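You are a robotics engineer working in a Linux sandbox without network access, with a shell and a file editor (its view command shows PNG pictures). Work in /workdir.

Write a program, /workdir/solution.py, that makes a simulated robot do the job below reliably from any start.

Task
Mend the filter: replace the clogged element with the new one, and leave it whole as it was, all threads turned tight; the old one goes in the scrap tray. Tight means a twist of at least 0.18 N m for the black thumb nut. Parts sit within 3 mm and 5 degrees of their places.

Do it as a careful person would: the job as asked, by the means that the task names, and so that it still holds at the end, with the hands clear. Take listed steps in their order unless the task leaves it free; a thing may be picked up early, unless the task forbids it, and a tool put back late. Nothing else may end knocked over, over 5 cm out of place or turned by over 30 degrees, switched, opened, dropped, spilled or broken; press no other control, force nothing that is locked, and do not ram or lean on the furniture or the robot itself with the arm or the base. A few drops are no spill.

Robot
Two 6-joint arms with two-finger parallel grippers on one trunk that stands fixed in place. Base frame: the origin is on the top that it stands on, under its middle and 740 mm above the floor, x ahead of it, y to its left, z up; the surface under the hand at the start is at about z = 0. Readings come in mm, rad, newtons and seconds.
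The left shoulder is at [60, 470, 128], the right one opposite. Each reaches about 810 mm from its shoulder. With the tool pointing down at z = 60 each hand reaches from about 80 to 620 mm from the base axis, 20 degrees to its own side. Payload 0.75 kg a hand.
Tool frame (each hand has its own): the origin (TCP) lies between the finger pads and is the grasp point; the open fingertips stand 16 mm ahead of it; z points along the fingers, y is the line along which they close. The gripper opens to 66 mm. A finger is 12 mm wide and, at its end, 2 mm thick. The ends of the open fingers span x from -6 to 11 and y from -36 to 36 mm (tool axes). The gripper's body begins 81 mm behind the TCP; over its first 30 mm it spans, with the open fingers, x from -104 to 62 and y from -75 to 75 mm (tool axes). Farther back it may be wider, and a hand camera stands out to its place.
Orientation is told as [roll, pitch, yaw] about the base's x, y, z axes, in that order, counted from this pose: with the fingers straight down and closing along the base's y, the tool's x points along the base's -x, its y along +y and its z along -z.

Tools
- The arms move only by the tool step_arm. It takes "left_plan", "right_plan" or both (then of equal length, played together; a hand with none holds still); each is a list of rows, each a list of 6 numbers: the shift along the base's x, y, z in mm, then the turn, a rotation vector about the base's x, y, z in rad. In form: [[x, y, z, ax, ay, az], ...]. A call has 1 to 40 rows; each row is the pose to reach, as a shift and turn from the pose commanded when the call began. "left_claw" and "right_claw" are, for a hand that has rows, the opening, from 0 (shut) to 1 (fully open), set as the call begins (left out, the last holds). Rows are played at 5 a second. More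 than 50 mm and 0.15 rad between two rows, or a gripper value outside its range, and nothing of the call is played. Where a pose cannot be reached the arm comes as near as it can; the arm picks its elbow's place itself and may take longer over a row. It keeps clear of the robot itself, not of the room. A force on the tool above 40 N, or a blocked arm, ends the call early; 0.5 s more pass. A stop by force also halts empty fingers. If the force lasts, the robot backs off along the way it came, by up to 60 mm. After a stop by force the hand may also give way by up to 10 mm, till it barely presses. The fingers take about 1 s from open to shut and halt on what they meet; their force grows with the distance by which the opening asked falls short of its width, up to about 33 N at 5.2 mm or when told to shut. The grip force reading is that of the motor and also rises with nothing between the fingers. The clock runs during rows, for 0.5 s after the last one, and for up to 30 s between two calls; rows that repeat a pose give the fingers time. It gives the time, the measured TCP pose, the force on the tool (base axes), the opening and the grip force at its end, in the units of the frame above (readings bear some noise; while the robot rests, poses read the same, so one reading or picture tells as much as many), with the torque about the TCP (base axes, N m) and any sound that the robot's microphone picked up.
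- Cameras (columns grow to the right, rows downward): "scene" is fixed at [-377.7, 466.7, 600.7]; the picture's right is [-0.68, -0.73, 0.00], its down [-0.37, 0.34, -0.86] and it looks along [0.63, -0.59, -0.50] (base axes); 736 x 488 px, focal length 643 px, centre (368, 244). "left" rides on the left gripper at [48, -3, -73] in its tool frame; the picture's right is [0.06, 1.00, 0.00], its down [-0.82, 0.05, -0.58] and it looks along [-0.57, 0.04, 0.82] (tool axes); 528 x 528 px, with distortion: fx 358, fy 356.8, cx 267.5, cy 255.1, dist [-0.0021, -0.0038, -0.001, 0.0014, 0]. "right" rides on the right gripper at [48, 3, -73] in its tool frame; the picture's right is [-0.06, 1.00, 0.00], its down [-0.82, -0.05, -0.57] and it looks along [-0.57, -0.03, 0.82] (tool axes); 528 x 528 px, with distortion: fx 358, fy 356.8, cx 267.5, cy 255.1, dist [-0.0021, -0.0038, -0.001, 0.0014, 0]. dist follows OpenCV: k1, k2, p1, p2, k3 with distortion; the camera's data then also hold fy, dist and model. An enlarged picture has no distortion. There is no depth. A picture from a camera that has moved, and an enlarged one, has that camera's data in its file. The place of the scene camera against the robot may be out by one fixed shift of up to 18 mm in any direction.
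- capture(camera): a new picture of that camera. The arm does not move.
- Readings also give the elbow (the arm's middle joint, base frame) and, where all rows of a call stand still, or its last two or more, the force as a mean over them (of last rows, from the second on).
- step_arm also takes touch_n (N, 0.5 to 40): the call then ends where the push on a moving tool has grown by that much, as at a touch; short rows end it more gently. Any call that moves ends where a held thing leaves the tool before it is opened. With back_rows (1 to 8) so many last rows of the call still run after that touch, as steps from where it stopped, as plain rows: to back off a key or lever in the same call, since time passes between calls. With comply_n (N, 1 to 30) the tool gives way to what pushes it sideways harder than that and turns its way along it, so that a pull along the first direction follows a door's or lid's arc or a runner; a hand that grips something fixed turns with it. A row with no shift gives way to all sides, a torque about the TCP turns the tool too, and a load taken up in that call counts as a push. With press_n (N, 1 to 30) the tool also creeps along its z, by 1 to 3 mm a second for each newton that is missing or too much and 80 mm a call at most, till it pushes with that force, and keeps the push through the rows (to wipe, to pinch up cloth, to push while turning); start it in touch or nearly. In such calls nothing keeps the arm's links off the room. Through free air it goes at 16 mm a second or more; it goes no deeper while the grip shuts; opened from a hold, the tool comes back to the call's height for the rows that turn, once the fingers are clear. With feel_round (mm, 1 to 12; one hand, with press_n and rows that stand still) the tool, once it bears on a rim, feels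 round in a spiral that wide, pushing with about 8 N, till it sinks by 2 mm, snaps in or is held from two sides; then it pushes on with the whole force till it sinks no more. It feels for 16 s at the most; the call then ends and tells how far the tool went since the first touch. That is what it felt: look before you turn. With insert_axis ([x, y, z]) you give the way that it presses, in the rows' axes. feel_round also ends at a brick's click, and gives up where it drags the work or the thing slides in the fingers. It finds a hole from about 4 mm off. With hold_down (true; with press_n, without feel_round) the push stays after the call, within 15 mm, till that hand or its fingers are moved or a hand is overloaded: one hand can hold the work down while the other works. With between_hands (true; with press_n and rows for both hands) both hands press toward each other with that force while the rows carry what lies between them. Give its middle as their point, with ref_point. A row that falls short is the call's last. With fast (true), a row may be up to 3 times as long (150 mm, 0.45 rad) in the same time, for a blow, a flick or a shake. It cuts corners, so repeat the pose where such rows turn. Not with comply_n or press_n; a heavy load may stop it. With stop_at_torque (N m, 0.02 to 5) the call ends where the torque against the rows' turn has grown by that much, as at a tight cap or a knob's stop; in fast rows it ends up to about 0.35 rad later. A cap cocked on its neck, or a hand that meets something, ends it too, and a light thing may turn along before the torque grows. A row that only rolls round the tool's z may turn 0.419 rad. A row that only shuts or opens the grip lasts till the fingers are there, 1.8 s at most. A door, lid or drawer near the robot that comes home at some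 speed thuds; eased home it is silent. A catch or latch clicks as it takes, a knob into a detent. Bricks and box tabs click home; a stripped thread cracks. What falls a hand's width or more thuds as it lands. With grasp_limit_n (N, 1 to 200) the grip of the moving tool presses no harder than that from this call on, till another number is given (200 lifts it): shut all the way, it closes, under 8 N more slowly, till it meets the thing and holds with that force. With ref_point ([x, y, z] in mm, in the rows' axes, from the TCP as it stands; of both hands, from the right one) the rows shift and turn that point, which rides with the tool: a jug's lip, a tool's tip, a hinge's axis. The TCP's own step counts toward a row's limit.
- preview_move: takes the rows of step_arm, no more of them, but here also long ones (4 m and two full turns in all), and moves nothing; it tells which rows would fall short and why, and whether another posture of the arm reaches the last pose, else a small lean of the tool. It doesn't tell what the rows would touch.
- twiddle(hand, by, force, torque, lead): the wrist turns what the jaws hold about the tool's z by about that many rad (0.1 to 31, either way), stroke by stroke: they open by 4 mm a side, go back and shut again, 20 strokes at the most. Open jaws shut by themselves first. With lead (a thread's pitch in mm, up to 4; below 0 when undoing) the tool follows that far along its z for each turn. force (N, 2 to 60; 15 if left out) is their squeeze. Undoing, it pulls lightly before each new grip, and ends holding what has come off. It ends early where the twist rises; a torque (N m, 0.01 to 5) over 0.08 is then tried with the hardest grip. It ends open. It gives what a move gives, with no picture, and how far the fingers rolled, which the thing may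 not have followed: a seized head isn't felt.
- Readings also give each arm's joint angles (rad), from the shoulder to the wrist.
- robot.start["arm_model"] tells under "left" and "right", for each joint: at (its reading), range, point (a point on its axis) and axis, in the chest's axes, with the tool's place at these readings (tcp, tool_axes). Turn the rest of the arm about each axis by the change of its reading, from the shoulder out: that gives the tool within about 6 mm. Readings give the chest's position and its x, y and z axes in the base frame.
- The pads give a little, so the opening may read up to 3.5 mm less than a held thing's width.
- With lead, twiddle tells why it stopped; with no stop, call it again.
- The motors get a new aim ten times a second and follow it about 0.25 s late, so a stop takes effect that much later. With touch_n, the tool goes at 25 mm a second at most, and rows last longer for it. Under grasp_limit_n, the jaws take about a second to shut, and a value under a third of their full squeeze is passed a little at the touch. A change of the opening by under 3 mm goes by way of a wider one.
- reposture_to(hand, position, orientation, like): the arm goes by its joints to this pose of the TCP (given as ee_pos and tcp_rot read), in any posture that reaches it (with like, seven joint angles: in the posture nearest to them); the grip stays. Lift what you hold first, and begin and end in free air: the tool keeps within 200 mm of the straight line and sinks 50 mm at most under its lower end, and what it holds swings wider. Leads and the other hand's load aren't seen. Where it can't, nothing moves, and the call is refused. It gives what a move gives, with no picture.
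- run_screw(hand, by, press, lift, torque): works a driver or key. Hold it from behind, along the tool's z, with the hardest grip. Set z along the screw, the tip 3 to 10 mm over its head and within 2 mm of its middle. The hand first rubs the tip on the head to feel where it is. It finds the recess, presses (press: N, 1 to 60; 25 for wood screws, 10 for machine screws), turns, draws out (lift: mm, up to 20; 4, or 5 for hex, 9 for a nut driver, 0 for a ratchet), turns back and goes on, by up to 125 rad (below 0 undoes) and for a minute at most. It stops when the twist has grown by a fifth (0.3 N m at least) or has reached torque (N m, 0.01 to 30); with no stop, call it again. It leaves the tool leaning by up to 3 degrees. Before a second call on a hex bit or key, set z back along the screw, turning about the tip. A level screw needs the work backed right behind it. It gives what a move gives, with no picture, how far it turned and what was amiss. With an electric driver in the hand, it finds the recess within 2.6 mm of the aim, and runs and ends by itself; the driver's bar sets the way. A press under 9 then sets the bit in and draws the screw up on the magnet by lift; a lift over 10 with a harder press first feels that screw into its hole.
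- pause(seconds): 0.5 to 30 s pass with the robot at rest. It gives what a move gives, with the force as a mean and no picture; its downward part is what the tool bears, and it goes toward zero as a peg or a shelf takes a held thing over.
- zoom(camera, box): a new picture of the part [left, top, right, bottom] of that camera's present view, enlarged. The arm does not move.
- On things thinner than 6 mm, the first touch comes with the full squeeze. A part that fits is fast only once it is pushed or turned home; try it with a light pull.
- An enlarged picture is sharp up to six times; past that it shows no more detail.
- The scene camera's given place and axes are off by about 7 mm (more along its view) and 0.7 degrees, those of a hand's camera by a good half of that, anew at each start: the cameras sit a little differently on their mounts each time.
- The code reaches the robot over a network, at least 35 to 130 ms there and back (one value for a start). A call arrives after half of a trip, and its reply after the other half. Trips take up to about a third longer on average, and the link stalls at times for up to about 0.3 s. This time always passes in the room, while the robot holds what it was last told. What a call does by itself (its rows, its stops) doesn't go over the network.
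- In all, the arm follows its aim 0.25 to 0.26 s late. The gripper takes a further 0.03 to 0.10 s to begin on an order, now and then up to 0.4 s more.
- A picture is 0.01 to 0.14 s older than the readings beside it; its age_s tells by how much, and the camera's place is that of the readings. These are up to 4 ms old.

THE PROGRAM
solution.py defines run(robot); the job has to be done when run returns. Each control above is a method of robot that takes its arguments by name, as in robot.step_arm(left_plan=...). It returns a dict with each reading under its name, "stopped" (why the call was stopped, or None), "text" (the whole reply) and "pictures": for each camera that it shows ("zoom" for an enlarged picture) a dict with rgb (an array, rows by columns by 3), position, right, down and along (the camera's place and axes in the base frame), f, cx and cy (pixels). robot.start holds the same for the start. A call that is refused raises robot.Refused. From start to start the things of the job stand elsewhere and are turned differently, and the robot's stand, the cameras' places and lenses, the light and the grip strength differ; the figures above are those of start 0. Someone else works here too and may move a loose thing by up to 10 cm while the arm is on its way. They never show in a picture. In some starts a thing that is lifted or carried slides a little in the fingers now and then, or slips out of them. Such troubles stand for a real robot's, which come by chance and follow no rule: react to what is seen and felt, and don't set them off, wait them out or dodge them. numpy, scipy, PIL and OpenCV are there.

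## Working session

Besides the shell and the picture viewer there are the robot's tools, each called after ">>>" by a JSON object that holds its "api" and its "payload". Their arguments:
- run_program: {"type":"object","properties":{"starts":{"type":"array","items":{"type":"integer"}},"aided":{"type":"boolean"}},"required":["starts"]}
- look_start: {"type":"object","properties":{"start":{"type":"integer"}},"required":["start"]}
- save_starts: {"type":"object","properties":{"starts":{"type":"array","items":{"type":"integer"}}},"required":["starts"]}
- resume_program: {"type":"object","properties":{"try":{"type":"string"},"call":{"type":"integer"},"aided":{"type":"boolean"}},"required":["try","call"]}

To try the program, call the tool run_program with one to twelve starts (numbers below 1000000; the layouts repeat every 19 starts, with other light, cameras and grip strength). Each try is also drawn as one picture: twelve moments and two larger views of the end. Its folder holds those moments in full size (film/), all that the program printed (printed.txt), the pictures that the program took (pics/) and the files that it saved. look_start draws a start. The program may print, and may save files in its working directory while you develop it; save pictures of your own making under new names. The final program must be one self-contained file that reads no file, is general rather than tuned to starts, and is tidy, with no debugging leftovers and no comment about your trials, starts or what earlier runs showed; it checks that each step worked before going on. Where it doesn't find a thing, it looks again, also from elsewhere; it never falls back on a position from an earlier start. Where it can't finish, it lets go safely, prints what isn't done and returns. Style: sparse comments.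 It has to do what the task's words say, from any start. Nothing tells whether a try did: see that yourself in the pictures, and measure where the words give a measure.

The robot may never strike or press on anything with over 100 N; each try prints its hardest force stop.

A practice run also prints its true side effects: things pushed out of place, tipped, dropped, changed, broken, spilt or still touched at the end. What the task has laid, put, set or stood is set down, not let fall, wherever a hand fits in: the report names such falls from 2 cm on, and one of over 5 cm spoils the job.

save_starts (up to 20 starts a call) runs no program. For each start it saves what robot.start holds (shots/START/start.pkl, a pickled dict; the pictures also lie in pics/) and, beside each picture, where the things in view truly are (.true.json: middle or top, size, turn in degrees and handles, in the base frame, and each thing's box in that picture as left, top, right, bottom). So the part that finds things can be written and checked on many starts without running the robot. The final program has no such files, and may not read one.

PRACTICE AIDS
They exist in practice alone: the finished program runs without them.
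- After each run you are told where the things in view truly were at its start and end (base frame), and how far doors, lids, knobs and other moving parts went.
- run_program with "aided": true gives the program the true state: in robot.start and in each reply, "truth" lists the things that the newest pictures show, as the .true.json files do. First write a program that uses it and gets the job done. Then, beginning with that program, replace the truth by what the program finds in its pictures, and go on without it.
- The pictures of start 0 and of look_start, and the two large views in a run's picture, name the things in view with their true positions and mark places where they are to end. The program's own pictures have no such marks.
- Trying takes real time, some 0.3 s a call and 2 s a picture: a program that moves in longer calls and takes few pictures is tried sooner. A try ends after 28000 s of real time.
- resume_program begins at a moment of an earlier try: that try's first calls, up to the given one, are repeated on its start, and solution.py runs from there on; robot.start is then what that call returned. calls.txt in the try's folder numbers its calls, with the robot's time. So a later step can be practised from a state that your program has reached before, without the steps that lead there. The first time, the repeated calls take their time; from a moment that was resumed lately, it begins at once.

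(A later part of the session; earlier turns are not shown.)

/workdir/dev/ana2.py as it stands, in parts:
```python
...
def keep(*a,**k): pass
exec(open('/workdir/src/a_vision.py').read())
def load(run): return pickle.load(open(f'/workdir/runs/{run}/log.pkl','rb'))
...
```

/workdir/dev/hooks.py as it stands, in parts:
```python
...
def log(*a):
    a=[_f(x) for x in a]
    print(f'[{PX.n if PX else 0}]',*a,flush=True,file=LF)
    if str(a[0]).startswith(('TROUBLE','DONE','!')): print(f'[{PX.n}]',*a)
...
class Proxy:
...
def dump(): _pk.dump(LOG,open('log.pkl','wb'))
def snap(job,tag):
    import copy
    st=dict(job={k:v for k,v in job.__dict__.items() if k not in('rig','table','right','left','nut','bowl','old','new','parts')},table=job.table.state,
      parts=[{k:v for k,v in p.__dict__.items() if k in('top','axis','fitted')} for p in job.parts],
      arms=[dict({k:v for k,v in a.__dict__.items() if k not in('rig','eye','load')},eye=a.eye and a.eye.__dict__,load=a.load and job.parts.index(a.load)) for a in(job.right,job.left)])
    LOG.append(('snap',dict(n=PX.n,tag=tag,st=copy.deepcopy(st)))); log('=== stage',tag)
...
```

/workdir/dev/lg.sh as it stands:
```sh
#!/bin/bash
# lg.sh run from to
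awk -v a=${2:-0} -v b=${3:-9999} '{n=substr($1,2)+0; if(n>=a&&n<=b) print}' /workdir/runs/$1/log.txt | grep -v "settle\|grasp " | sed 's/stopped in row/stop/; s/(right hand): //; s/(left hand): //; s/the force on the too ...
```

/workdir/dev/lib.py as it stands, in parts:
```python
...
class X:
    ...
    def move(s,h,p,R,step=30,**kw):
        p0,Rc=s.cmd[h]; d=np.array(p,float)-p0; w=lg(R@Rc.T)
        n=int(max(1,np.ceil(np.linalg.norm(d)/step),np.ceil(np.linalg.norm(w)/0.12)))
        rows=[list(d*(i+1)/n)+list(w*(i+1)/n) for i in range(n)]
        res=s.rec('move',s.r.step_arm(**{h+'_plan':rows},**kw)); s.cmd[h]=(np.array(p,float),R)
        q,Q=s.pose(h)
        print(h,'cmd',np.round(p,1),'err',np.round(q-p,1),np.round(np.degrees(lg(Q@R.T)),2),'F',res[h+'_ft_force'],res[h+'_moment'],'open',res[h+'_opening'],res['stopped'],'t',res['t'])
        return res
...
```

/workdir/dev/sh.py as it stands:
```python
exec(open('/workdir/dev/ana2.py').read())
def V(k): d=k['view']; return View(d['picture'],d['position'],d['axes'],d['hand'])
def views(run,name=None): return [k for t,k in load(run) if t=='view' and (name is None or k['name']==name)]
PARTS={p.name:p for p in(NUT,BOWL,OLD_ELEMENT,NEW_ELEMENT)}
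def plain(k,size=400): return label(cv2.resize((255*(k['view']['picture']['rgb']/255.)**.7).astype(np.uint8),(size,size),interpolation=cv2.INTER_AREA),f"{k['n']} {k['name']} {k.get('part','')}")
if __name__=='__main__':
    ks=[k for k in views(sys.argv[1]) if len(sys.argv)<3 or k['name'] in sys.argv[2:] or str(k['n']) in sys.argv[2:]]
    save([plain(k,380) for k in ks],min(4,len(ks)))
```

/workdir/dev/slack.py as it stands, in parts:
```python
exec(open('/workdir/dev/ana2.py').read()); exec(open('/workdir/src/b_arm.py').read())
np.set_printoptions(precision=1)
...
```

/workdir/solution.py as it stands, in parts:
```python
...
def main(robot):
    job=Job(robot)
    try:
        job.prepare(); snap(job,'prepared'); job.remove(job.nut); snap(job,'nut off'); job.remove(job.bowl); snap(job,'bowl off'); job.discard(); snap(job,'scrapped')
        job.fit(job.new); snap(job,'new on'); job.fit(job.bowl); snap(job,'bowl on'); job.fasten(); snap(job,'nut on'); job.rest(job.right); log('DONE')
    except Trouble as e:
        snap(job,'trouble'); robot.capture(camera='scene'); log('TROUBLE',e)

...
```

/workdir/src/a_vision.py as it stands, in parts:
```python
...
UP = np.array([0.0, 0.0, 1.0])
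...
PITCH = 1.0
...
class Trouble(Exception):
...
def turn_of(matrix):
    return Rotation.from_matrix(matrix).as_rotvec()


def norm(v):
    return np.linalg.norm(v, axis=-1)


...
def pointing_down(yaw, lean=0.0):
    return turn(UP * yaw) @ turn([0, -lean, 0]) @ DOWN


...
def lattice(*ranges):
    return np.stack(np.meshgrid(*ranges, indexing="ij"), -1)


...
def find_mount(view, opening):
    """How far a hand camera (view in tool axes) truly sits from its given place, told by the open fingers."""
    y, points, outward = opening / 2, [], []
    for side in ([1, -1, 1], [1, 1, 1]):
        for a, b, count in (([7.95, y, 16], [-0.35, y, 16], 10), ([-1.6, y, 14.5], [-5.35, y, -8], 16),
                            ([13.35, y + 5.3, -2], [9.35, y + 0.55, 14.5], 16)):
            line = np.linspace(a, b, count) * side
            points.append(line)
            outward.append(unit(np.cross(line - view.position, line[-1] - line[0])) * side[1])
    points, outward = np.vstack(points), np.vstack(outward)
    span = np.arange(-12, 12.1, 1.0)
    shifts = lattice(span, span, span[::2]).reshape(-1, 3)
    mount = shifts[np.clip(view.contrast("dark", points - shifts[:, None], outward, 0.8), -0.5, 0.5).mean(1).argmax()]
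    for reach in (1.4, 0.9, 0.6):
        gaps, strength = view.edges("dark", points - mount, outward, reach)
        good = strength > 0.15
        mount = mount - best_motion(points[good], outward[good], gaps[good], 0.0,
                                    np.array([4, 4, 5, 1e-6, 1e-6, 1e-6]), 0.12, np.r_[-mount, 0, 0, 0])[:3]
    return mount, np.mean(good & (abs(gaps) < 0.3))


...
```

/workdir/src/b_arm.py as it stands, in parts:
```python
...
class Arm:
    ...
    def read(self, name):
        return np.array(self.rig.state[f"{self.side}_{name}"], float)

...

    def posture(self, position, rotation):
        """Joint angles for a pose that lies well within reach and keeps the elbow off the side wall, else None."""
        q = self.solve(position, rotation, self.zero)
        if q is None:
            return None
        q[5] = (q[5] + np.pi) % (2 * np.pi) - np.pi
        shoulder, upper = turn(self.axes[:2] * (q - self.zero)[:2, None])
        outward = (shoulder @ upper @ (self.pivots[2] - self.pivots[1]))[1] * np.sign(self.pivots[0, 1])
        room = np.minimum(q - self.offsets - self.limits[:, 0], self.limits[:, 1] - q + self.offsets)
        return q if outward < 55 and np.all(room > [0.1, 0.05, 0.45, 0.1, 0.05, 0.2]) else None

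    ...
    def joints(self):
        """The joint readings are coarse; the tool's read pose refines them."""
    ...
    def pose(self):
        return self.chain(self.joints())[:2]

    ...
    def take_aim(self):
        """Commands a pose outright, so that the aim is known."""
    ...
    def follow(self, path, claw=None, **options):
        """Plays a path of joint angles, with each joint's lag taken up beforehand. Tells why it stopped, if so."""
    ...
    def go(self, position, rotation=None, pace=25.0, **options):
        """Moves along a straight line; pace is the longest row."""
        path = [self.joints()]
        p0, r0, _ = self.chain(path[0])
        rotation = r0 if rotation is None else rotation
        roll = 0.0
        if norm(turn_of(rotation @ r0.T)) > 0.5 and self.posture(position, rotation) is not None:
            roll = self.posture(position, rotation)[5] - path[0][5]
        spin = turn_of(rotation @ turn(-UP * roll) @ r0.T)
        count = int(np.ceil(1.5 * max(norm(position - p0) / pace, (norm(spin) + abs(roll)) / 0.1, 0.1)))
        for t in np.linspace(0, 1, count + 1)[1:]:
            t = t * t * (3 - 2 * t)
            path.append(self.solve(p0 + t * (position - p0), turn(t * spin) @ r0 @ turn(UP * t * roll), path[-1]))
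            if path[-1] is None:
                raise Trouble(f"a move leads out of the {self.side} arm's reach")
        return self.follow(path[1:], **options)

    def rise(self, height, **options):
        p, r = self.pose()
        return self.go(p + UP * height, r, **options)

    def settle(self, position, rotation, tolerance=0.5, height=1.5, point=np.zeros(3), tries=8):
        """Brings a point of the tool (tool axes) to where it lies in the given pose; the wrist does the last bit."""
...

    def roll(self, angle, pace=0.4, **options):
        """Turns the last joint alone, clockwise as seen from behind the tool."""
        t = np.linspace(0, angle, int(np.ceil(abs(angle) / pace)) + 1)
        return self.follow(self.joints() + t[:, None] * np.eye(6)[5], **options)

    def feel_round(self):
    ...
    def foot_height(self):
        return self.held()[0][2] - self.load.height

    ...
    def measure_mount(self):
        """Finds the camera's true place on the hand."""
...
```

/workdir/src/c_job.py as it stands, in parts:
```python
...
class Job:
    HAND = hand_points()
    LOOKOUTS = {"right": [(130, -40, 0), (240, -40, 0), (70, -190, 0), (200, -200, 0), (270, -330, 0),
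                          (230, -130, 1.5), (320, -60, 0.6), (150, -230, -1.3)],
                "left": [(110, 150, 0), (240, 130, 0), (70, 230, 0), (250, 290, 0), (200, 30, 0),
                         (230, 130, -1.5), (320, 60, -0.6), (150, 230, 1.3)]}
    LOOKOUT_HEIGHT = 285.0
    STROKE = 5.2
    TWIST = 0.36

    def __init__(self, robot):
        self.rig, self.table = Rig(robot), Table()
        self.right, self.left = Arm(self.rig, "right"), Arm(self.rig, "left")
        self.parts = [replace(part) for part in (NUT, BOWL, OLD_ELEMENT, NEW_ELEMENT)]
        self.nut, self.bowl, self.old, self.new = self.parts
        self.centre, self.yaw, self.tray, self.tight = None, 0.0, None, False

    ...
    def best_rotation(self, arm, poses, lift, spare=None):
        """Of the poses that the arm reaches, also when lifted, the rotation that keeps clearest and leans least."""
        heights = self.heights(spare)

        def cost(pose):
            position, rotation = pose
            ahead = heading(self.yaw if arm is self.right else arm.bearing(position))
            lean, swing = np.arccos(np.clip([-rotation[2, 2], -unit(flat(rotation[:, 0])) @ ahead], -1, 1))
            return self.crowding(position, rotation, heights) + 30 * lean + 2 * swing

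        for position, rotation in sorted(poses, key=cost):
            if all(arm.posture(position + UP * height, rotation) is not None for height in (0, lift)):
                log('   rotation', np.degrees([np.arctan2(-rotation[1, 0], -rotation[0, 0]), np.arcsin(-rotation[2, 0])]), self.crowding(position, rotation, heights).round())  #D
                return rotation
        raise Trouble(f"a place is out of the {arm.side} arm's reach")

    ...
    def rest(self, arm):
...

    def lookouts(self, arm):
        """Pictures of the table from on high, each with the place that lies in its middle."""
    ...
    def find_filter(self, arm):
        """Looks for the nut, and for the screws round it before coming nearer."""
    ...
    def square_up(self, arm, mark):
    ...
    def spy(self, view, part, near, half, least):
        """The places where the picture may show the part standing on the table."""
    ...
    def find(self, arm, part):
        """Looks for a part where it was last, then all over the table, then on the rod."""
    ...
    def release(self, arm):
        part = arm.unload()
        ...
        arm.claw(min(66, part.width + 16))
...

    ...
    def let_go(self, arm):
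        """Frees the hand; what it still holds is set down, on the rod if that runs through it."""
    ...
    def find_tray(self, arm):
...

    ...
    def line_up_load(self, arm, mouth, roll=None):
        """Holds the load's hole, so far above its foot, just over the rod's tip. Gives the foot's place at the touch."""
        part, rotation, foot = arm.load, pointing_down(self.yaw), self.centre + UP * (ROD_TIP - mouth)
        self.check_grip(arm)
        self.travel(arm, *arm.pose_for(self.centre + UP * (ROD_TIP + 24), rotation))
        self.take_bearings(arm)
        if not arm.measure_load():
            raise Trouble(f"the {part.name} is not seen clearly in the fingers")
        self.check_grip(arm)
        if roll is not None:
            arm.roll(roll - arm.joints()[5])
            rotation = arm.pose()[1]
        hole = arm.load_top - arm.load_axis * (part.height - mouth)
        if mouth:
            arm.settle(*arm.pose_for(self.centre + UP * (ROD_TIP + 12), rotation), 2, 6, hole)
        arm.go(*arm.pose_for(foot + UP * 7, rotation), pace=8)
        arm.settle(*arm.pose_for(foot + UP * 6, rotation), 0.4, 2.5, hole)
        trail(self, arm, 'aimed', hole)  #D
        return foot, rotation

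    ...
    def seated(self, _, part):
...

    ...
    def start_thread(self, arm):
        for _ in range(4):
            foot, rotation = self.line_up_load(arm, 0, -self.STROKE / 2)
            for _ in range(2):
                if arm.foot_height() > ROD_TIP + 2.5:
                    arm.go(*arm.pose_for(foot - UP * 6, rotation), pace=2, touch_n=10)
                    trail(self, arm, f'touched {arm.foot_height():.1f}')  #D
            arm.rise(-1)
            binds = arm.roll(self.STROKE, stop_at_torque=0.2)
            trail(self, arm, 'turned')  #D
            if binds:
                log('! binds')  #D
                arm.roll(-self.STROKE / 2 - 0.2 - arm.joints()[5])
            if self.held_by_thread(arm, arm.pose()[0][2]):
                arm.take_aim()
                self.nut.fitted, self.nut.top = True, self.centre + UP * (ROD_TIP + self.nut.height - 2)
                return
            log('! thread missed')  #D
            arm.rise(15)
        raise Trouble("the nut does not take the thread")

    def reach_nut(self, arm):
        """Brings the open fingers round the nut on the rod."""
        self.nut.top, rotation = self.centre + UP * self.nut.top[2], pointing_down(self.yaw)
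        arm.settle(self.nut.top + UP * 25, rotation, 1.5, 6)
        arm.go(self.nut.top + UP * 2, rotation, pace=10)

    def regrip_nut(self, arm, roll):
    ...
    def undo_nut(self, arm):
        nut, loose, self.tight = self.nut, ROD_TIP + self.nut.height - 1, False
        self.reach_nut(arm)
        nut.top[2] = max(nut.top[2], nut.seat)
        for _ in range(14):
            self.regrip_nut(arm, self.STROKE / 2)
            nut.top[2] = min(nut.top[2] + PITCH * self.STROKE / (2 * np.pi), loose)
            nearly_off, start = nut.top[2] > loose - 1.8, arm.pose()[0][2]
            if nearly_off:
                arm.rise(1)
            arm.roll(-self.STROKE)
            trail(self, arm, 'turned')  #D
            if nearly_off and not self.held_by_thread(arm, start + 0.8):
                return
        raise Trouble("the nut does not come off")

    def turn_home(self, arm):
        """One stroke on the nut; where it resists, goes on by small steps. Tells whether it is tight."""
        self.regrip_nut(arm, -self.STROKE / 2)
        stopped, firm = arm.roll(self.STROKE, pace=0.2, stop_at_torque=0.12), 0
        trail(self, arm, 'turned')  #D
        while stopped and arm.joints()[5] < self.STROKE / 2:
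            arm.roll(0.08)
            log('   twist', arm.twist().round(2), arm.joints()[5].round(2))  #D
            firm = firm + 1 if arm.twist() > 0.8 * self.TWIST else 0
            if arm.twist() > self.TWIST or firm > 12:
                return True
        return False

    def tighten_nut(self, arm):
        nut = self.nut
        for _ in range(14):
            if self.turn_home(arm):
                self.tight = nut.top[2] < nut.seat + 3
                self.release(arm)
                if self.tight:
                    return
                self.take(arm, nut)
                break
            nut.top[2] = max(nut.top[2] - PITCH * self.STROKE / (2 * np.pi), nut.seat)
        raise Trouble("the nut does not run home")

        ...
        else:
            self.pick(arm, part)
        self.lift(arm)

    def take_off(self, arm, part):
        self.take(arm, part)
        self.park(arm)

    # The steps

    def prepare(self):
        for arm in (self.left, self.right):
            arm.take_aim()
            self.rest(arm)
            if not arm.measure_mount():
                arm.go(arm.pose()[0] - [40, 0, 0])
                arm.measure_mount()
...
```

```bash
cd /workdir; cp -r src old/src_ctx5; python3 - <<'EOT'
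import re
def sub(f,a,b,n=1):
    s=open(f).read(); assert s.count(a)>=1,(f,a); 
    if n==1: assert s.count(a)==1,(f,a,s.count(a))
    open(f,'w').write(s.replace(a,b))
A,B,C='src/a_vision.py','src/b_arm.py','src/c_job.py'
sub(A,"shifts = lattice(span, span, span[::2]).reshape(-1, 3)","shifts = lattice(span, span, np.arange(-16, 17, 2)).reshape(-1, 3)")
sub(B,'''    def posture(self, position, rotation):
        """Joint angles for a pose that lies well within reach and keeps the elbow off the side wall, else None."""''','''    def posture(self, position, rotation, spare_roll=-1.0):
        """Joint angles for a pose that lies well within reach and keeps the elbow off the side wall, else None."""''')
sub(B,"[0.1, 0.05, 0.45, 0.1, 0.05, 0.2]","[0.1, 0.05, 0.45, 0.1, 0.05, spare_roll]")
sub(B,'''        roll = 0.0
        if norm(turn_of(rotation @ r0.T)) > 0.5 and self.posture(position, rotation) is not None:
            roll = self.posture(position, rotation)[5] - path[0][5]
''','''        goal = self.posture(position, rotation, 0.1)
        roll = 0.0 if goal is None or abs(goal[5] - path[0][5]) < 0.8 else goal[5] - path[0][5]
''')
sub(B,'''    def roll(self, angle, pace=0.4, **options):
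        """Turns the last joint alone, clockwise as seen from behind the tool."""
        t = np.linspace(0, angle, int(np.ceil(abs(angle) / pace)) + 1)
        return self.follow(self.joints() + t[:, None] * np.eye(6)[5], **options)
''','''    def roll_to(self, angle, pace=0.4, **options):
        """Turns the last joint alone; its angle grows clockwise as seen from behind the tool."""
        q = self.joints()
        rolls = np.linspace(0, angle - q[5], int(np.ceil(abs(angle - q[5]) / pace)) + 1)
        return self.follow(q + rolls[:, None] * np.eye(6)[5], **options)
''')
sub(C,"arm.posture(position + UP * height, rotation) is not None","arm.posture(position + UP * height, rotation, 0.4) is not None")
sub(C,"    STROKE = 5.2\n","    SWING = 2.6\n    LEAD = PITCH * SWING / np.pi\n")
sub(C,"arm.roll(roll - arm.joints()[5])\n            rotation","arm.roll_to(roll)\n            rotation")
sub(C,"self.line_up_load(arm, 0, -self.STROKE / 2)","self.line_up_load(arm, 0, -self.SWING)")
sub(C,"arm.roll(self.STROKE, stop_at_torque=0.2)","arm.roll_to(self.SWING, stop_at_torque=0.2)")
sub(C,"arm.roll(-self.STROKE / 2 - 0.2 - arm.joints()[5])","arm.roll_to(-self.SWING - 0.2)")
sub(C,'''        self.nut.top, rotation = self.centre + UP * self.nut.top[2], pointing_down(self.yaw)
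        arm.settle(self.nut.top + UP * 25, rotation, 1.5, 6)
        arm.go(self.nut.top + UP * 2, rotation, pace=10)
''','''        nut, rotation = self.nut, pointing_down(self.yaw)
        nut.top = self.centre + UP * max(nut.top[2], nut.seat)
        arm.settle(nut.top + UP * 25, rotation, 1.5, 6)
        arm.go(nut.top + UP * 3, rotation, pace=10)
''')
sub(C,'''        arm.roll(roll - arm.joints()[5])
        rotation = arm.pose()[1]
        rotation = onto''','''        if arm.roll_to(roll):
            raise Trouble("the open fingers do not pass round the nut")
        rotation = arm.pose()[1]
        rotation = onto''')
sub(C,'''        nut.top[2] = max(nut.top[2], nut.seat)
''','')
sub(C,"self.regrip_nut(arm, self.STROKE / 2)","self.regrip_nut(arm, self.SWING)")
sub(C,"nut.top[2] + PITCH * self.STROKE / (2 * np.pi)","nut.top[2] + self.LEAD")
sub(C,"nut.top[2] - PITCH * self.STROKE / (2 * np.pi)","nut.top[2] - self.LEAD")
sub(C,"arm.roll(-self.STROKE)","arm.roll_to(-self.SWING)")
sub(C,"self.regrip_nut(arm, -self.STROKE / 2)","self.regrip_nut(arm, -self.SWING)")
sub(C,"arm.roll(self.STROKE, pace=0.2, stop_at_torque=0.12)","arm.roll_to(self.SWING, pace=0.2, stop_at_torque=0.12)")
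sub(C,"arm.joints()[5] < self.STROKE / 2:\n            arm.roll(0.08)","arm.joints()[5] < self.SWING:\n            arm.roll_to(arm.joints()[5] + 0.08)")
s=open(C).read()
i=s.index("    # The steps")
s=s[:i]+'''    # The steps; each tells whether it has seen its aim reached

    def prepare(self):
        for arm in (self.left, self.right):
            arm.take_aim()
            self.rest(arm)
            if not arm.measure_mount():
                arm.go(arm.pose()[0] - [40, 0, 0])
                arm.measure_mount()
        self.find_filter(self.right)
        for view, middle in itertools.islice(self.lookouts(self.right), 5):
            if self.new.top is None:
                self.new.top = next(iter(self.spy(view, self.new, middle, 240, 0.45)), None)
        return True

    def bring(self, arm, part, move, arrived):
        self.let_go(arm)
        self.find(arm, part)
        if arrived(arm, part):
            return True
        move(arm, part)
        return False

    def remove(self, part):
        return self.bring(self.right, part, self.take_off, lambda *_: not part.fitted)

    def hand_over(self):
        self.rest(self.right)
        self.square_up(self.left, self.old)
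        self.find_tray(self.left)
        return True

    def discard(self):
        scrapped = self.bring(self.left, self.old, self.scrap, self.scrapped)
        if scrapped:
            self.rest(self.left)
        return scrapped

    def fit(self, part):
        return self.bring(self.right, part, self.put_on, self.seated)

    def fasten(self):
        fastened = self.bring(self.right, self.nut, self.screw_on, lambda *args: self.tight and self.seated(*args))
        if fastened:
            self.rest(self.right)
        return fastened

    def persist(self, step):
        for _ in range(8):
            try:
                if step():
                    return True
            except (Trouble, self.rig.robot.Refused) as trouble:
                log('! trouble', trouble)  #D
                print(f"Looking again: {trouble}.")
                for arm in (self.right, self.left):
                    arm.take_aim()
        return False

    def give_up(self):
        for arm in (self.right, self.left):
            with contextlib.suppress(Trouble, self.rig.robot.Refused):
                self.let_go(arm)
            with contextlib.suppress(Trouble, self.rig.robot.Refused):
                if arm.load:
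                    arm.rise(-arm.foot_height() - 10, pace=3, touch_n=8)
                    self.release(arm)
                self.rest(arm)


def run(robot):
    job = Job(robot)
    steps = {"find the filter": job.prepare,
             "take the thumb nut off": lambda: job.remove(job.nut),
             "take the bowl off": lambda: job.remove(job.bowl),
             "find the scrap tray": job.hand_over,
             "put the clogged element in the scrap tray": job.discard,
             "fit the new element": lambda: job.fit(job.new),
             "fit the bowl": lambda: job.fit(job.bowl),
             "turn the thumb nut tight": job.fasten}
    for name, step in list(steps.items()):
        if not job.persist(step):
            job.give_up()
            log('TROUBLE', name)  #D
            print(f"Not done: {'; '.join(steps)}.")
            return
        snap(job, name)  #D
        del steps[name]
    print("The filter is mended.")
'''
open(C,'w').write(s)
EOT
grep -n "STROKE\|\.roll(" src/*.py
cat > dev/mk.sh <<'EOT'
#!/bin/bash
# builds a development solution.py from the hooks, the source and any further parts (which may define main)
cd /workdir; cat dev/hooks.py src/a_vision.py src/b_arm.py src/c_job.py | sed 's/^def run(robot):/def main(robot):/' > solution.py
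cat /dev/null "$@" >> solution.py
cat >> solution.py <<'EOF2'

def run(robot):
    try: main(Proxy(robot))
    finally: dump()
EOF2
EOT
cat > dev/final.sh <<'EOT'
#!/bin/bash
cd /workdir; cat src/a_vision.py src/b_arm.py src/c_job.py | grep -v '#D$' > solution.py; python3 -m py_compile solution.py; wc -l solution.py
EOT
chmod +x dev/*.sh; dev/final.sh; python3 -m pyflakes solution.py 2>&1 | head; dev/mk.sh; python3 -m py_compile solution.py
```

```text
1256 solution.py
python3.13: No module named pyflakes
```

>>> {"api": "run_program", "payload": {"starts": [64,65,68,74,120,121,122,123,124,125,126,127], "aided": true}}

```text
start 64: the program ran to its end; ended at 550 s after 289 calls; force stops 0; side effects: none; picture: runs/028_start64/film.png
truly, at the start (base frame, mm): element middle [129.0, -159.0, 28.0], turned 80.0 degrees; clear filter bowl middle [155.0, -60.0, 80.0], turned -90.0 degrees; black thumb nut middle [155.0, -60.0, 126.0], turned -90.0 degrees; clogged element middle [155.0, -60.0, 79.0], turned -90.0 degrees; scrap tray top [116.0, 133.0, 4.0], turned -90.0 degrees; filter leaflet middle [469.0, -97.0, 133.0], turned -106.0 degrees; scrap tray middle [116.0, 133.0, 18.0], turned -90.0 degrees
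truly, at the end (base frame, mm): element middle [155.0, -61.0, 79.0], turned 1.0 degrees; clear filter bowl middle [155.0, -61.0, 80.0], turned -90.0 degrees; black thumb nut middle [155.0, -60.0, 125.0], turned 92.0 degrees; clogged element middle [119.0, 128.0, 32.0], turned -75.0 degrees; scrap tray top [116.0, 130.0, 4.0], turned -90.0 degrees; small yellow-capped cup middle [361.0, 510.0, 79.0], turned 169.0 degrees; medium yellow-capped cup middle [333.0, 575.0, 84.0], turned 95.0 degrees; filter leaflet middle [469.0, -97.0, 133.0], turned -106.0 degrees; scrap tray middle [116.0, 130.0, 18.0], turned -90.0 degrees
The filter is mended.

start 65: the program ran to its end; ended at 539 s after 297 calls; force stops 0; side effects: none; picture: runs/028_start65/film.png
truly, at the start (base frame, mm): element middle [230.0, -185.0, 28.0], turned -32.0 degrees; clear filter bowl middle [205.0, -10.0, 80.0], turned -90.0 degrees; black thumb nut middle [205.0, -10.0, 126.0], turned -90.0 degrees; clogged element middle [205.0, -10.0, 79.0], turned -90.0 degrees; scrap tray top [274.0, 211.0, 4.0], turned -77.0 degrees; scrap tray middle [274.0, 211.0, 18.0], turned -77.0 degrees; filter leaflet middle [493.0, 46.0, 133.0], turned -90.0 degrees
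truly, at the end (base frame, mm): element middle [205.0, -10.0, 79.0], turned -31.0 degrees; clear filter bowl middle [205.0, -10.0, 80.0], turned -90.0 degrees; black thumb nut middle [205.0, -10.0, 125.0], turned 71.0 degrees; clogged element middle [276.0, 210.0, 32.0], turned -60.0 degrees; scrap tray top [275.0, 211.0, 4.0], turned -77.0 degrees; scrap tray middle [275.0, 211.0, 18.0], turned -77.0 degrees; filter leaflet middle [493.0, 46.0, 133.0], turned -90.0 degrees
The filter is mended.

start 68: the program ran to its end; ended at 544 s after 297 calls; force stops 0; side effects: none; picture: runs/028_start68/film.png
truly, at the start (base frame, mm): element middle [190.0, -194.0, 28.0], turned -127.0 degrees; clear filter bowl middle [255.0, -110.0, 80.0], turned -90.0 degrees; black thumb nut middle [255.0, -110.0, 126.0], turned -90.0 degrees; clogged element middle [255.0, -110.0, 79.0], turned -90.0 degrees; medium yellow-capped cup middle [433.0, 525.0, 84.0], turned 95.0 degrees; small yellow-capped cup middle [461.0, 460.0, 79.0], turned 169.0 degrees; large blue-capped cup middle [457.0, 590.0, 88.0], turned -50.0 degrees; large yellow-capped cup middle [429.0, 660.0, 88.0], turned -53.0 degrees; filter leaflet middle [585.0, -146.0, 133.0], turned -106.0 degrees; scrap tray middle [290.0, 87.0, 18.0], turned -69.0 degrees
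truly, at the end (base frame, mm): element middle [255.0, -111.0, 79.0], turned 23.0 degrees; clear filter bowl middle [255.0, -111.0, 80.0], turned -90.0 degrees; black thumb nut middle [255.0, -110.0, 125.0], turned 79.0 degrees; clogged element middle [298.0, 83.0, 32.0], turned -75.0 degrees; scrap tray top [292.0, 83.0, 4.0], turned -69.0 degrees; small yellow-capped cup middle [461.0, 460.0, 79.0], turned 169.0 degrees; medium yellow-capped cup middle [433.0, 525.0, 84.0], turned 95.0 degrees; large blue-capped cup middle [457.0, 590.0, 88.0], turned -50.0 degrees; scrap tray middle [292.0, 83.0, 18.0], turned -69.0 degrees; large yellow-capped cup middle [429.0, 660.0, 88.0], turned -53.0 degrees; filter leaflet middle [585.0, -146.0, 133.0], turned -106.0 degrees
The filter is mended.

start 74: the program ran to its end; ended at 526 s after 302 calls; force stops 0; side effects: none; picture: runs/028_start74/film.png
truly, at the start (base frame, mm): element middle [169.0, -256.0, 28.0], turned 32.0 degrees; clear filter bowl middle [205.0, -10.0, 80.0], turned -90.0 degrees; black thumb nut middle [205.0, -10.0, 126.0], turned -90.0 degrees; clogged element middle [205.0, -10.0, 79.0], turned -90.0 degrees; scrap tray top [103.0, 213.0, 4.0], turned -87.0 degrees; filter leaflet middle [492.0, 58.0, 133.0], turned -97.0 degrees; scrap tray middle [103.0, 213.0, 18.0], turned -87.0 degrees
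truly, at the end (base frame, mm): element middle [205.0, -11.0, 79.0], turned 30.0 degrees; clear filter bowl middle [205.0, -10.0, 80.0], turned -90.0 degrees; black thumb nut middle [205.0, -10.0, 125.0], turned 158.0 degrees; clogged element middle [111.0, 211.0, 32.0], turned -90.0 degrees; scrap tray top [103.0, 213.0, 4.0], turned -87.0 degrees; small yellow-capped cup middle [411.0, 560.0, 79.0], turned 169.0 degrees; scrap tray middle [103.0, 213.0, 18.0], turned -87.0 degrees; medium yellow-capped cup middle [383.0, 625.0, 84.0], turned 95.0 degrees; filter leaflet middle [492.0, 58.0, 133.0], turned -97.0 degrees; large blue-capped cup middle [407.0, 690.0, 88.0], turned -50.0 degrees
[111] ! slid bowl [-0.1 -0.4 15.3] [0.1 -0.7]
[180] ! slid new element [-0.6 -0.4 4.6] [-0.9 -0.4]
[212] ! slid bowl [-1.0 -0.4 5.1] [-1.2 -0.3]
The filter is mended.

start 120: the program ran to its end; ended at 266 s after 168 calls; force stops 0; side effects: none; picture: runs/028_start120/film.png
truly, at the start (base frame, mm): element middle [70.0, -129.0, 28.0], turned -120.0 degrees; clear filter bowl middle [105.0, -10.0, 80.0], turned -90.0 degrees; black thumb nut middle [105.0, -10.0, 126.0], turned -90.0 degrees; clogged element middle [105.0, -10.0, 79.0], turned -90.0 degrees; scrap tray top [137.0, 131.0, 4.0], turned -107.0 degrees; filter leaflet middle [458.0, -15.0, 133.0], turned -98.0 degrees; scrap tray middle [137.0, 131.0, 18.0], turned -107.0 degrees
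truly, at the end (base frame, mm): element middle [70.0, -129.0, 28.0], turned -120.0 degrees; clear filter bowl middle [105.0, -10.0, 80.0], turned -92.0 degrees; black thumb nut middle [195.0, -117.0, 10.0], turned -132.0 degrees; clogged element middle [105.0, -10.0, 79.0], turned -90.0 degrees; scrap tray top [137.0, 131.0, 4.0], turned -107.0 degrees; small yellow-capped cup middle [311.0, 560.0, 79.0], turned 169.0 degrees; medium yellow-capped cup middle [283.0, 625.0, 84.0], turned 95.0 degrees; scrap tray middle [137.0, 131.0, 18.0], turned -107.0 degrees; large blue-capped cup middle [307.0, 690.0, 88.0], turned -50.0 degrees; filter leaflet middle [458.0, -15.0, 133.0], turned -98.0 degrees
[99] ! trouble the bowl is no longer in its place
Looking again: the bowl is no longer in its place.
[110] ! trouble the fingers did not get round the bowl
Looking again: the fingers did not get round the bowl.
[121] ! trouble the fingers did not get round the bowl
Looking again: the fingers did not get round the bowl.
[128] ! trouble the bowl is no longer in its place
Looking again: the bowl is no longer in its place.
[135] ! trouble the bowl is no longer in its place
Looking again: the bowl is no longer in its place.
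[146] ! trouble the fingers did not get round the bowl
Looking again: the fingers did not get round the bowl.
[156] ! trouble the fingers did not get round the bowl
Looking again: the fingers did not get round the bowl.
[163] ! trouble the bowl is no longer in its place
Looking again: the bowl is no longer in its place.
[168] TROUBLE take the bowl off
Not done: take the bowl off; find the scrap tray; put the clogged element in the scrap tray; fit the new element; fit the bowl; turn the thumb nut tight.

start 121: the program ran to its end; ended at 547 s after 295 calls; force stops 0; side effects: none; picture: runs/028_start121/film.png
truly, at the start (base frame, mm): element middle [129.0, -159.0, 28.0], turned 80.0 degrees; clear filter bowl middle [155.0, -60.0, 80.0], turned -90.0 degrees; black thumb nut middle [155.0, -60.0, 126.0], turned -90.0 degrees; clogged element middle [155.0, -60.0, 79.0], turned -90.0 degrees; filter leaflet middle [469.0, -97.0, 133.0], turned -106.0 degrees; scrap tray middle [116.0, 133.0, 18.0], turned -90.0 degrees
truly, at the end (base frame, mm): element middle [129.0, -159.0, 28.0], turned 80.0 degrees; clear filter bowl middle [218.0, -203.0, 29.0], turned 15.0 degrees; black thumb nut middle [289.0, -145.0, 10.0], turned -102.0 degrees; clogged element middle [155.0, -60.0, 79.0], turned -90.0 degrees; medium yellow-capped cup middle [333.0, 575.0, 84.0], turned 95.0 degrees; large blue-capped cup middle [357.0, 640.0, 88.0], turned -50.0 degrees; scrap tray middle [116.0, 133.0, 18.0], turned -90.0 degrees; filter leaflet middle [469.0, -97.0, 133.0], turned -106.0 degrees; large yellow-capped cup middle [329.0, 710.0, 88.0], turned -53.0 degrees
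[114] ! trouble the bowl slipped out of the fingers
Looking again: the bowl slipped out of the fingers.
[120] ! searching bowl T[ 218 -203   29] tilt 90 yaw 15.0
[140] ! trouble the bowl was not found
Looking again: the bowl was not found.
[145] ! searching bowl T[ 218 -203   29] tilt 90 yaw 15.0
[165] ! trouble the bowl was not found
Looking again: the bowl was not found.
[170] ! searching bowl T[ 218 -203   29] tilt 90 yaw 15.0
[190] ! trouble the bowl was not found
Looking again: the bowl was not found.
[195] ! searching bowl T[ 218 -203   29] tilt 90 yaw 15.0
[215] ! trouble the bowl was not found
Looking again: the bowl was not found.
[220] ! searching bowl T[ 218 -203   29] tilt 90 yaw 15.0
[240] ! trouble the bowl was not found
Looking again: the bowl was not found.
[245] ! searching bowl T[ 218 -203   29] tilt 90 yaw 15.0
[265] ! trouble the bowl was not found
Looking again: the bowl was not found.
[270] ! searching bowl T[ 218 -203   29] tilt 90 yaw 15.0
[290] ! trouble the bowl was not found
Looking again: the bowl was not found.
[295] TROUBLE take the bowl off
Not done: take the bowl off; find the scrap tray; put the clogged element in the scrap tray; fit the new element; fit the bowl; turn the thumb nut tight.

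start 122: the program ran to its end; ended at 545 s after 295 calls; force stops 0; side effects: none; picture: runs/028_start122/film.png
truly, at the start (base frame, mm): element middle [230.0, -185.0, 28.0], turned -32.0 degrees; clear filter bowl middle [205.0, -10.0, 80.0], turned -90.0 degrees; black thumb nut middle [205.0, -10.0, 126.0], turned -90.0 degrees; clogged element middle [205.0, -10.0, 79.0], turned -90.0 degrees; scrap tray top [274.0, 211.0, 4.0], turned -77.0 degrees; scrap tray middle [274.0, 211.0, 18.0], turned -77.0 degrees; filter leaflet middle [493.0, 46.0, 133.0], turned -90.0 degrees
truly, at the end (base frame, mm): element middle [205.0, -11.0, 79.0], turned -32.0 degrees; clear filter bowl middle [205.0, -10.0, 80.0], turned -90.0 degrees; black thumb nut middle [205.0, -10.0, 125.0], turned 23.0 degrees; clogged element middle [276.0, 213.0, 32.0], turned -59.0 degrees; scrap tray top [274.0, 211.0, 4.0], turned -77.0 degrees; scrap tray middle [274.0, 211.0, 18.0], turned -77.0 degrees; small yellow-capped cup middle [411.0, 560.0, 79.0], turned 169.0 degrees; medium yellow-capped cup middle [383.0, 625.0, 84.0], turned 95.0 degrees; filter leaflet middle [493.0, 46.0, 133.0], turned -90.0 degrees; large blue-capped cup middle [407.0, 690.0, 88.0], turned -50.0 degrees
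[204] ! slid bowl [-0.5 0.1 4.2] [-0.9 0.4]
The filter is mended.

start 123: the program ran to its end; ended at 552 s after 303 calls; force stops 0; side effects: none; picture: runs/028_start123/film.png
truly, at the start (base frame, mm): element middle [252.0, -15.0, 28.0], turned 169.0 degrees; clear filter bowl middle [205.0, -110.0, 80.0], turned -90.0 degrees; black thumb nut middle [205.0, -110.0, 126.0], turned -90.0 degrees; clogged element middle [205.0, -110.0, 79.0], turned -90.0 degrees; scrap tray top [190.0, 107.0, 4.0], turned -83.0 degrees; filter leaflet middle [447.0, -78.0, 133.0], turned -82.0 degrees; scrap tray middle [190.0, 107.0, 18.0], turned -83.0 degrees
truly, at the end (base frame, mm): element middle [206.0, -110.0, 79.0], turned 78.0 degrees; clear filter bowl middle [205.0, -110.0, 80.0], turned -90.0 degrees; black thumb nut middle [205.0, -110.0, 125.0], turned 79.0 degrees; clogged element middle [191.0, 104.0, 32.0], turned -105.0 degrees; scrap tray top [191.0, 106.0, 4.0], turned -83.0 degrees; scrap tray middle [191.0, 106.0, 18.0], turned -83.0 degrees; filter leaflet middle [447.0, -78.0, 133.0], turned -82.0 degrees
[108] ! slid bowl [0.5 -0.4 5.4] [1.1 -0.3]
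[205] ! slid bowl [0.0 -0.4 4.8] [-0.6 -0.4]
The filter is mended.

start 124: the program ran to its end; ended at 564 s after 319 calls; force stops 0; side effects: none; picture: runs/028_start124/film.png
truly, at the start (base frame, mm): element middle [88.0, -216.0, 28.0], turned -130.0 degrees; clear filter bowl middle [205.0, -10.0, 80.0], turned -90.0 degrees; black thumb nut middle [205.0, -10.0, 126.0], turned -90.0 degrees; clogged element middle [205.0, -10.0, 79.0], turned -90.0 degrees; scrap tray top [92.0, 180.0, 4.0], turned -79.0 degrees; filter leaflet middle [472.0, -160.0, 133.0], turned -82.0 degrees; scrap tray middle [92.0, 180.0, 18.0], turned -79.0 degrees
truly, at the end (base frame, mm): element middle [206.0, -9.0, 79.0], turned -159.0 degrees; clear filter bowl middle [205.0, -9.0, 80.0], turned -74.0 degrees; black thumb nut middle [205.0, -10.0, 125.0], turned 93.0 degrees; clogged element middle [96.0, 182.0, 32.0], turned -90.0 degrees; scrap tray top [92.0, 178.0, 4.0], turned -78.0 degrees; filter leaflet middle [472.0, -160.0, 133.0], turned -82.0 degrees; scrap tray middle [92.0, 178.0, 18.0], turned -78.0 degrees
The filter is mended.

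start 125: the program ran to its end; ended at 554 s after 302 calls; force stops 0; side effects: none; picture: runs/028_start125/film.png
truly, at the start (base frame, mm): element middle [190.0, -194.0, 28.0], turned -127.0 degrees; clear filter bowl middle [255.0, -110.0, 80.0], turned -90.0 degrees; black thumb nut middle [255.0, -110.0, 126.0], turned -90.0 degrees; clogged element middle [255.0, -110.0, 79.0], turned -90.0 degrees; scrap tray top [290.0, 87.0, 4.0], turned -69.0 degrees; medium yellow-capped cup middle [433.0, 525.0, 84.0], turned 95.0 degrees; small yellow-capped cup middle [461.0, 460.0, 79.0], turned 169.0 degrees; large blue-capped cup middle [457.0, 590.0, 88.0], turned -50.0 degrees; large yellow-capped cup middle [429.0, 660.0, 88.0], turned -53.0 degrees; filter leaflet middle [585.0, -146.0, 133.0], turned -106.0 degrees
truly, at the end (base frame, mm): element middle [255.0, -110.0, 79.0], turned 24.0 degrees; clear filter bowl middle [255.0, -110.0, 80.0], turned -90.0 degrees; black thumb nut middle [255.0, -110.0, 125.0], turned 77.0 degrees; clogged element middle [299.0, 86.0, 32.0], turned -75.0 degrees; scrap tray top [292.0, 84.0, 4.0], turned -69.0 degrees; scrap tray middle [292.0, 84.0, 18.0], turned -69.0 degrees; filter leaflet middle [585.0, -146.0, 133.0], turned -106.0 degrees
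The filter is mended.

start 126: the program ran to its end; ended at 577 s after 325 calls; force stops 0; side effects: none; picture: runs/028_start126/film.png
truly, at the start (base frame, mm): element middle [258.0, -220.0, 28.0], turned -116.0 degrees; clear filter bowl middle [205.0, -10.0, 80.0], turned -90.0 degrees; black thumb nut middle [205.0, -10.0, 126.0], turned -90.0 degrees; clogged element middle [205.0, -10.0, 79.0], turned -90.0 degrees; scrap tray top [239.0, 205.0, 4.0], turned -109.0 degrees; scrap tray middle [239.0, 205.0, 18.0], turned -109.0 degrees; filter leaflet middle [532.0, 33.0, 133.0], turned -99.0 degrees
truly, at the end (base frame, mm): element middle [204.0, -11.0, 79.0], turned -118.0 degrees; clear filter bowl middle [205.0, -10.0, 80.0], turned -90.0 degrees; black thumb nut middle [205.0, -10.0, 125.0], turned 10.0 degrees; clogged element middle [245.0, 201.0, 32.0], turned -60.0 degrees; scrap tray top [239.0, 205.0, 4.0], turned -109.0 degrees; scrap tray middle [239.0, 205.0, 18.0], turned -109.0 degrees; small yellow-capped cup middle [411.0, 560.0, 79.0], turned 169.0 degrees; medium yellow-capped cup middle [383.0, 625.0, 84.0], turned 95.0 degrees; large blue-capped cup middle [407.0, 690.0, 88.0], turned -50.0 degrees; filter leaflet middle [532.0, 33.0, 133.0], turned -99.0 degrees
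The filter is mended.

start 127: the program ran to its end; ended at 530 s after 297 calls; force stops 0; side effects: none; picture: runs/028_start127/film.png
truly, at the start (base frame, mm): element middle [224.0, -284.0, 28.0], turned -67.0 degrees; clear filter bowl middle [205.0, -60.0, 80.0], turned -90.0 degrees; black thumb nut middle [205.0, -60.0, 126.0], turned -90.0 degrees; clogged element middle [205.0, -60.0, 79.0], turned -90.0 degrees; scrap tray top [222.0, 146.0, 4.0], turned -85.0 degrees; small yellow-capped cup middle [411.0, 510.0, 79.0], turned 169.0 degrees; medium yellow-capped cup middle [383.0, 575.0, 84.0], turned 95.0 degrees; filter leaflet middle [476.0, -199.0, 133.0], turned -89.0 degrees; large blue-capped cup middle [407.0, 640.0, 88.0], turned -50.0 degrees
truly, at the end (base frame, mm): element middle [204.0, -61.0, 79.0], turned -67.0 degrees; clear filter bowl middle [205.0, -60.0, 80.0], turned -90.0 degrees; black thumb nut middle [205.0, -60.0, 125.0], turned 14.0 degrees; clogged element middle [221.0, 143.0, 32.0], turned -91.0 degrees; scrap tray top [222.0, 147.0, 4.0], turned -85.0 degrees; filter leaflet middle [476.0, -199.0, 133.0], turned -89.0 degrees; scrap tray middle [222.0, 147.0, 18.0], turned -85.0 degrees
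The filter is mended.
```

```bash
cd /workdir; dev/lg.sh 028_start120 88 135 | grep -v ">> step_arm {} -> None"; echo; dev/lg.sh 028_start121 100 120; python3 dev/sh.py 028_start120 98 99 104 108 110 115 119 121
```

```text
[88] down [0.9 0.6 0.8] T[ 195 -117 10] tilt 1 yaw -132.0
[94] spy thumb nut [192.1 -110.4 19.0] 0.85 0.76 0.00 T[ 195 -117 10] tilt 0 yaw -132.0
[94] === stage take the thumb nut off
[94] rotation [3.0 -11.5] 0.00
[96] filter 4 [0.4 0.5 0.2] [0.1 -0.0 -0.1] 0.08
[97] pinpoint bowl [-0.0 -1.0 115.3] 0.83 T[105 -10 80] tilt 0 yaw -90.0
[97] rotation [3.0 -11.5] 0.00
[99] pinpoint bowl [4.6 -2.6 111.5] 0.55 T[105 -10 80] tilt 0 yaw -90.0
[99] ! trouble the bowl is no longer in its place
[101] rotation [3.0 -11.5] 0.00
[103] filter 4 [-0.2 -0.4 -0.6] [-0.0 0.0 0.0] 0.08
[104] pinpoint bowl [0.0 -0.6 115.5] 0.82 T[105 -10 80] tilt 0 yaw -90.0
[104] rotation [3.0 -11.5] 0.00
[106] pinpoint bowl [-0.2 -0.2 116.9] 0.76 T[105 -10 80] tilt 0 yaw -90.0
[109] pinpoint bowl [0.3 0.0 116.2] 0.48 T[105 -10 80] tilt 0 yaw -90.0
[110] ! trouble the fingers did not get round the bowl
[112] rotation [3.0 -11.5] 0.00
[114] filter 4 [0.1 0.3 0.2] [0.1 -0.0 -0.0] 0.05
[115] pinpoint bowl [-0.1 -0.2 115.4] 0.83 T[105 -10 80] tilt 0 yaw -92.0
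[115] rotation [3.0 -11.5] 0.00
[117] pinpoint bowl [-0.4 -0.5 116.5] 0.77 T[105 -10 80] tilt 0 yaw -92.0
[120] pinpoint bowl [-0.1 -0.0 116.0] 0.49 T[105 -10 80] tilt 0 yaw -92.0
[121] ! trouble the fingers did not get round the bowl
[123] rotation [3.0 -11.5] 0.00
[125] filter 4 [-0.0 -0.5 0.2] [-0.0 0.0 0.0] 0.06
[126] pinpoint bowl [0.3 -0.4 115.0] 0.78 T[105 -10 80] tilt 0 yaw -92.0
[126] rotation [3.0 -11.5] 0.00
[128] pinpoint bowl [-0.1 -0.0 116.1] 0.55 T[105 -10 80] tilt 0 yaw -92.0
[128] ! trouble the bowl is no longer in its place
[130] rotation [3.0 -11.5] 0.00
[132] filter 4 [-0.2 0.2 0.1] [0.1 0.0 -0.0] 0.05
[133] pinpoint bowl [-0.1 -0.3 115.6] 0.88 T[105 -10 80] tilt 0 yaw -92.0
[133] rotation [3.0 -11.5] 0.00
[135] pinpoint bowl [0.3 -0.4 115.8] 0.56 T[105 -10 80] tilt 0 yaw -92.0
[135] ! trouble the bowl is no longer in its place

[102] pinpoint bowl [0.3 0.6 115.5] 0.83 T[155 -60 80] tilt 0 yaw -90.0
[110] spot [200.0 -235.0 0.0] 60.00 0.00
[110] rotation [1.6 0.1] 0.00
[113] >> step_arm {} -> stop 4 the held thing left the tool; the commanded pose is now the meas heard: thud
[114] ! trouble the bowl slipped out of the fingers
[120] ! searching bowl T[ 218 -203 29] tilt 90 yaw 15.0
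```

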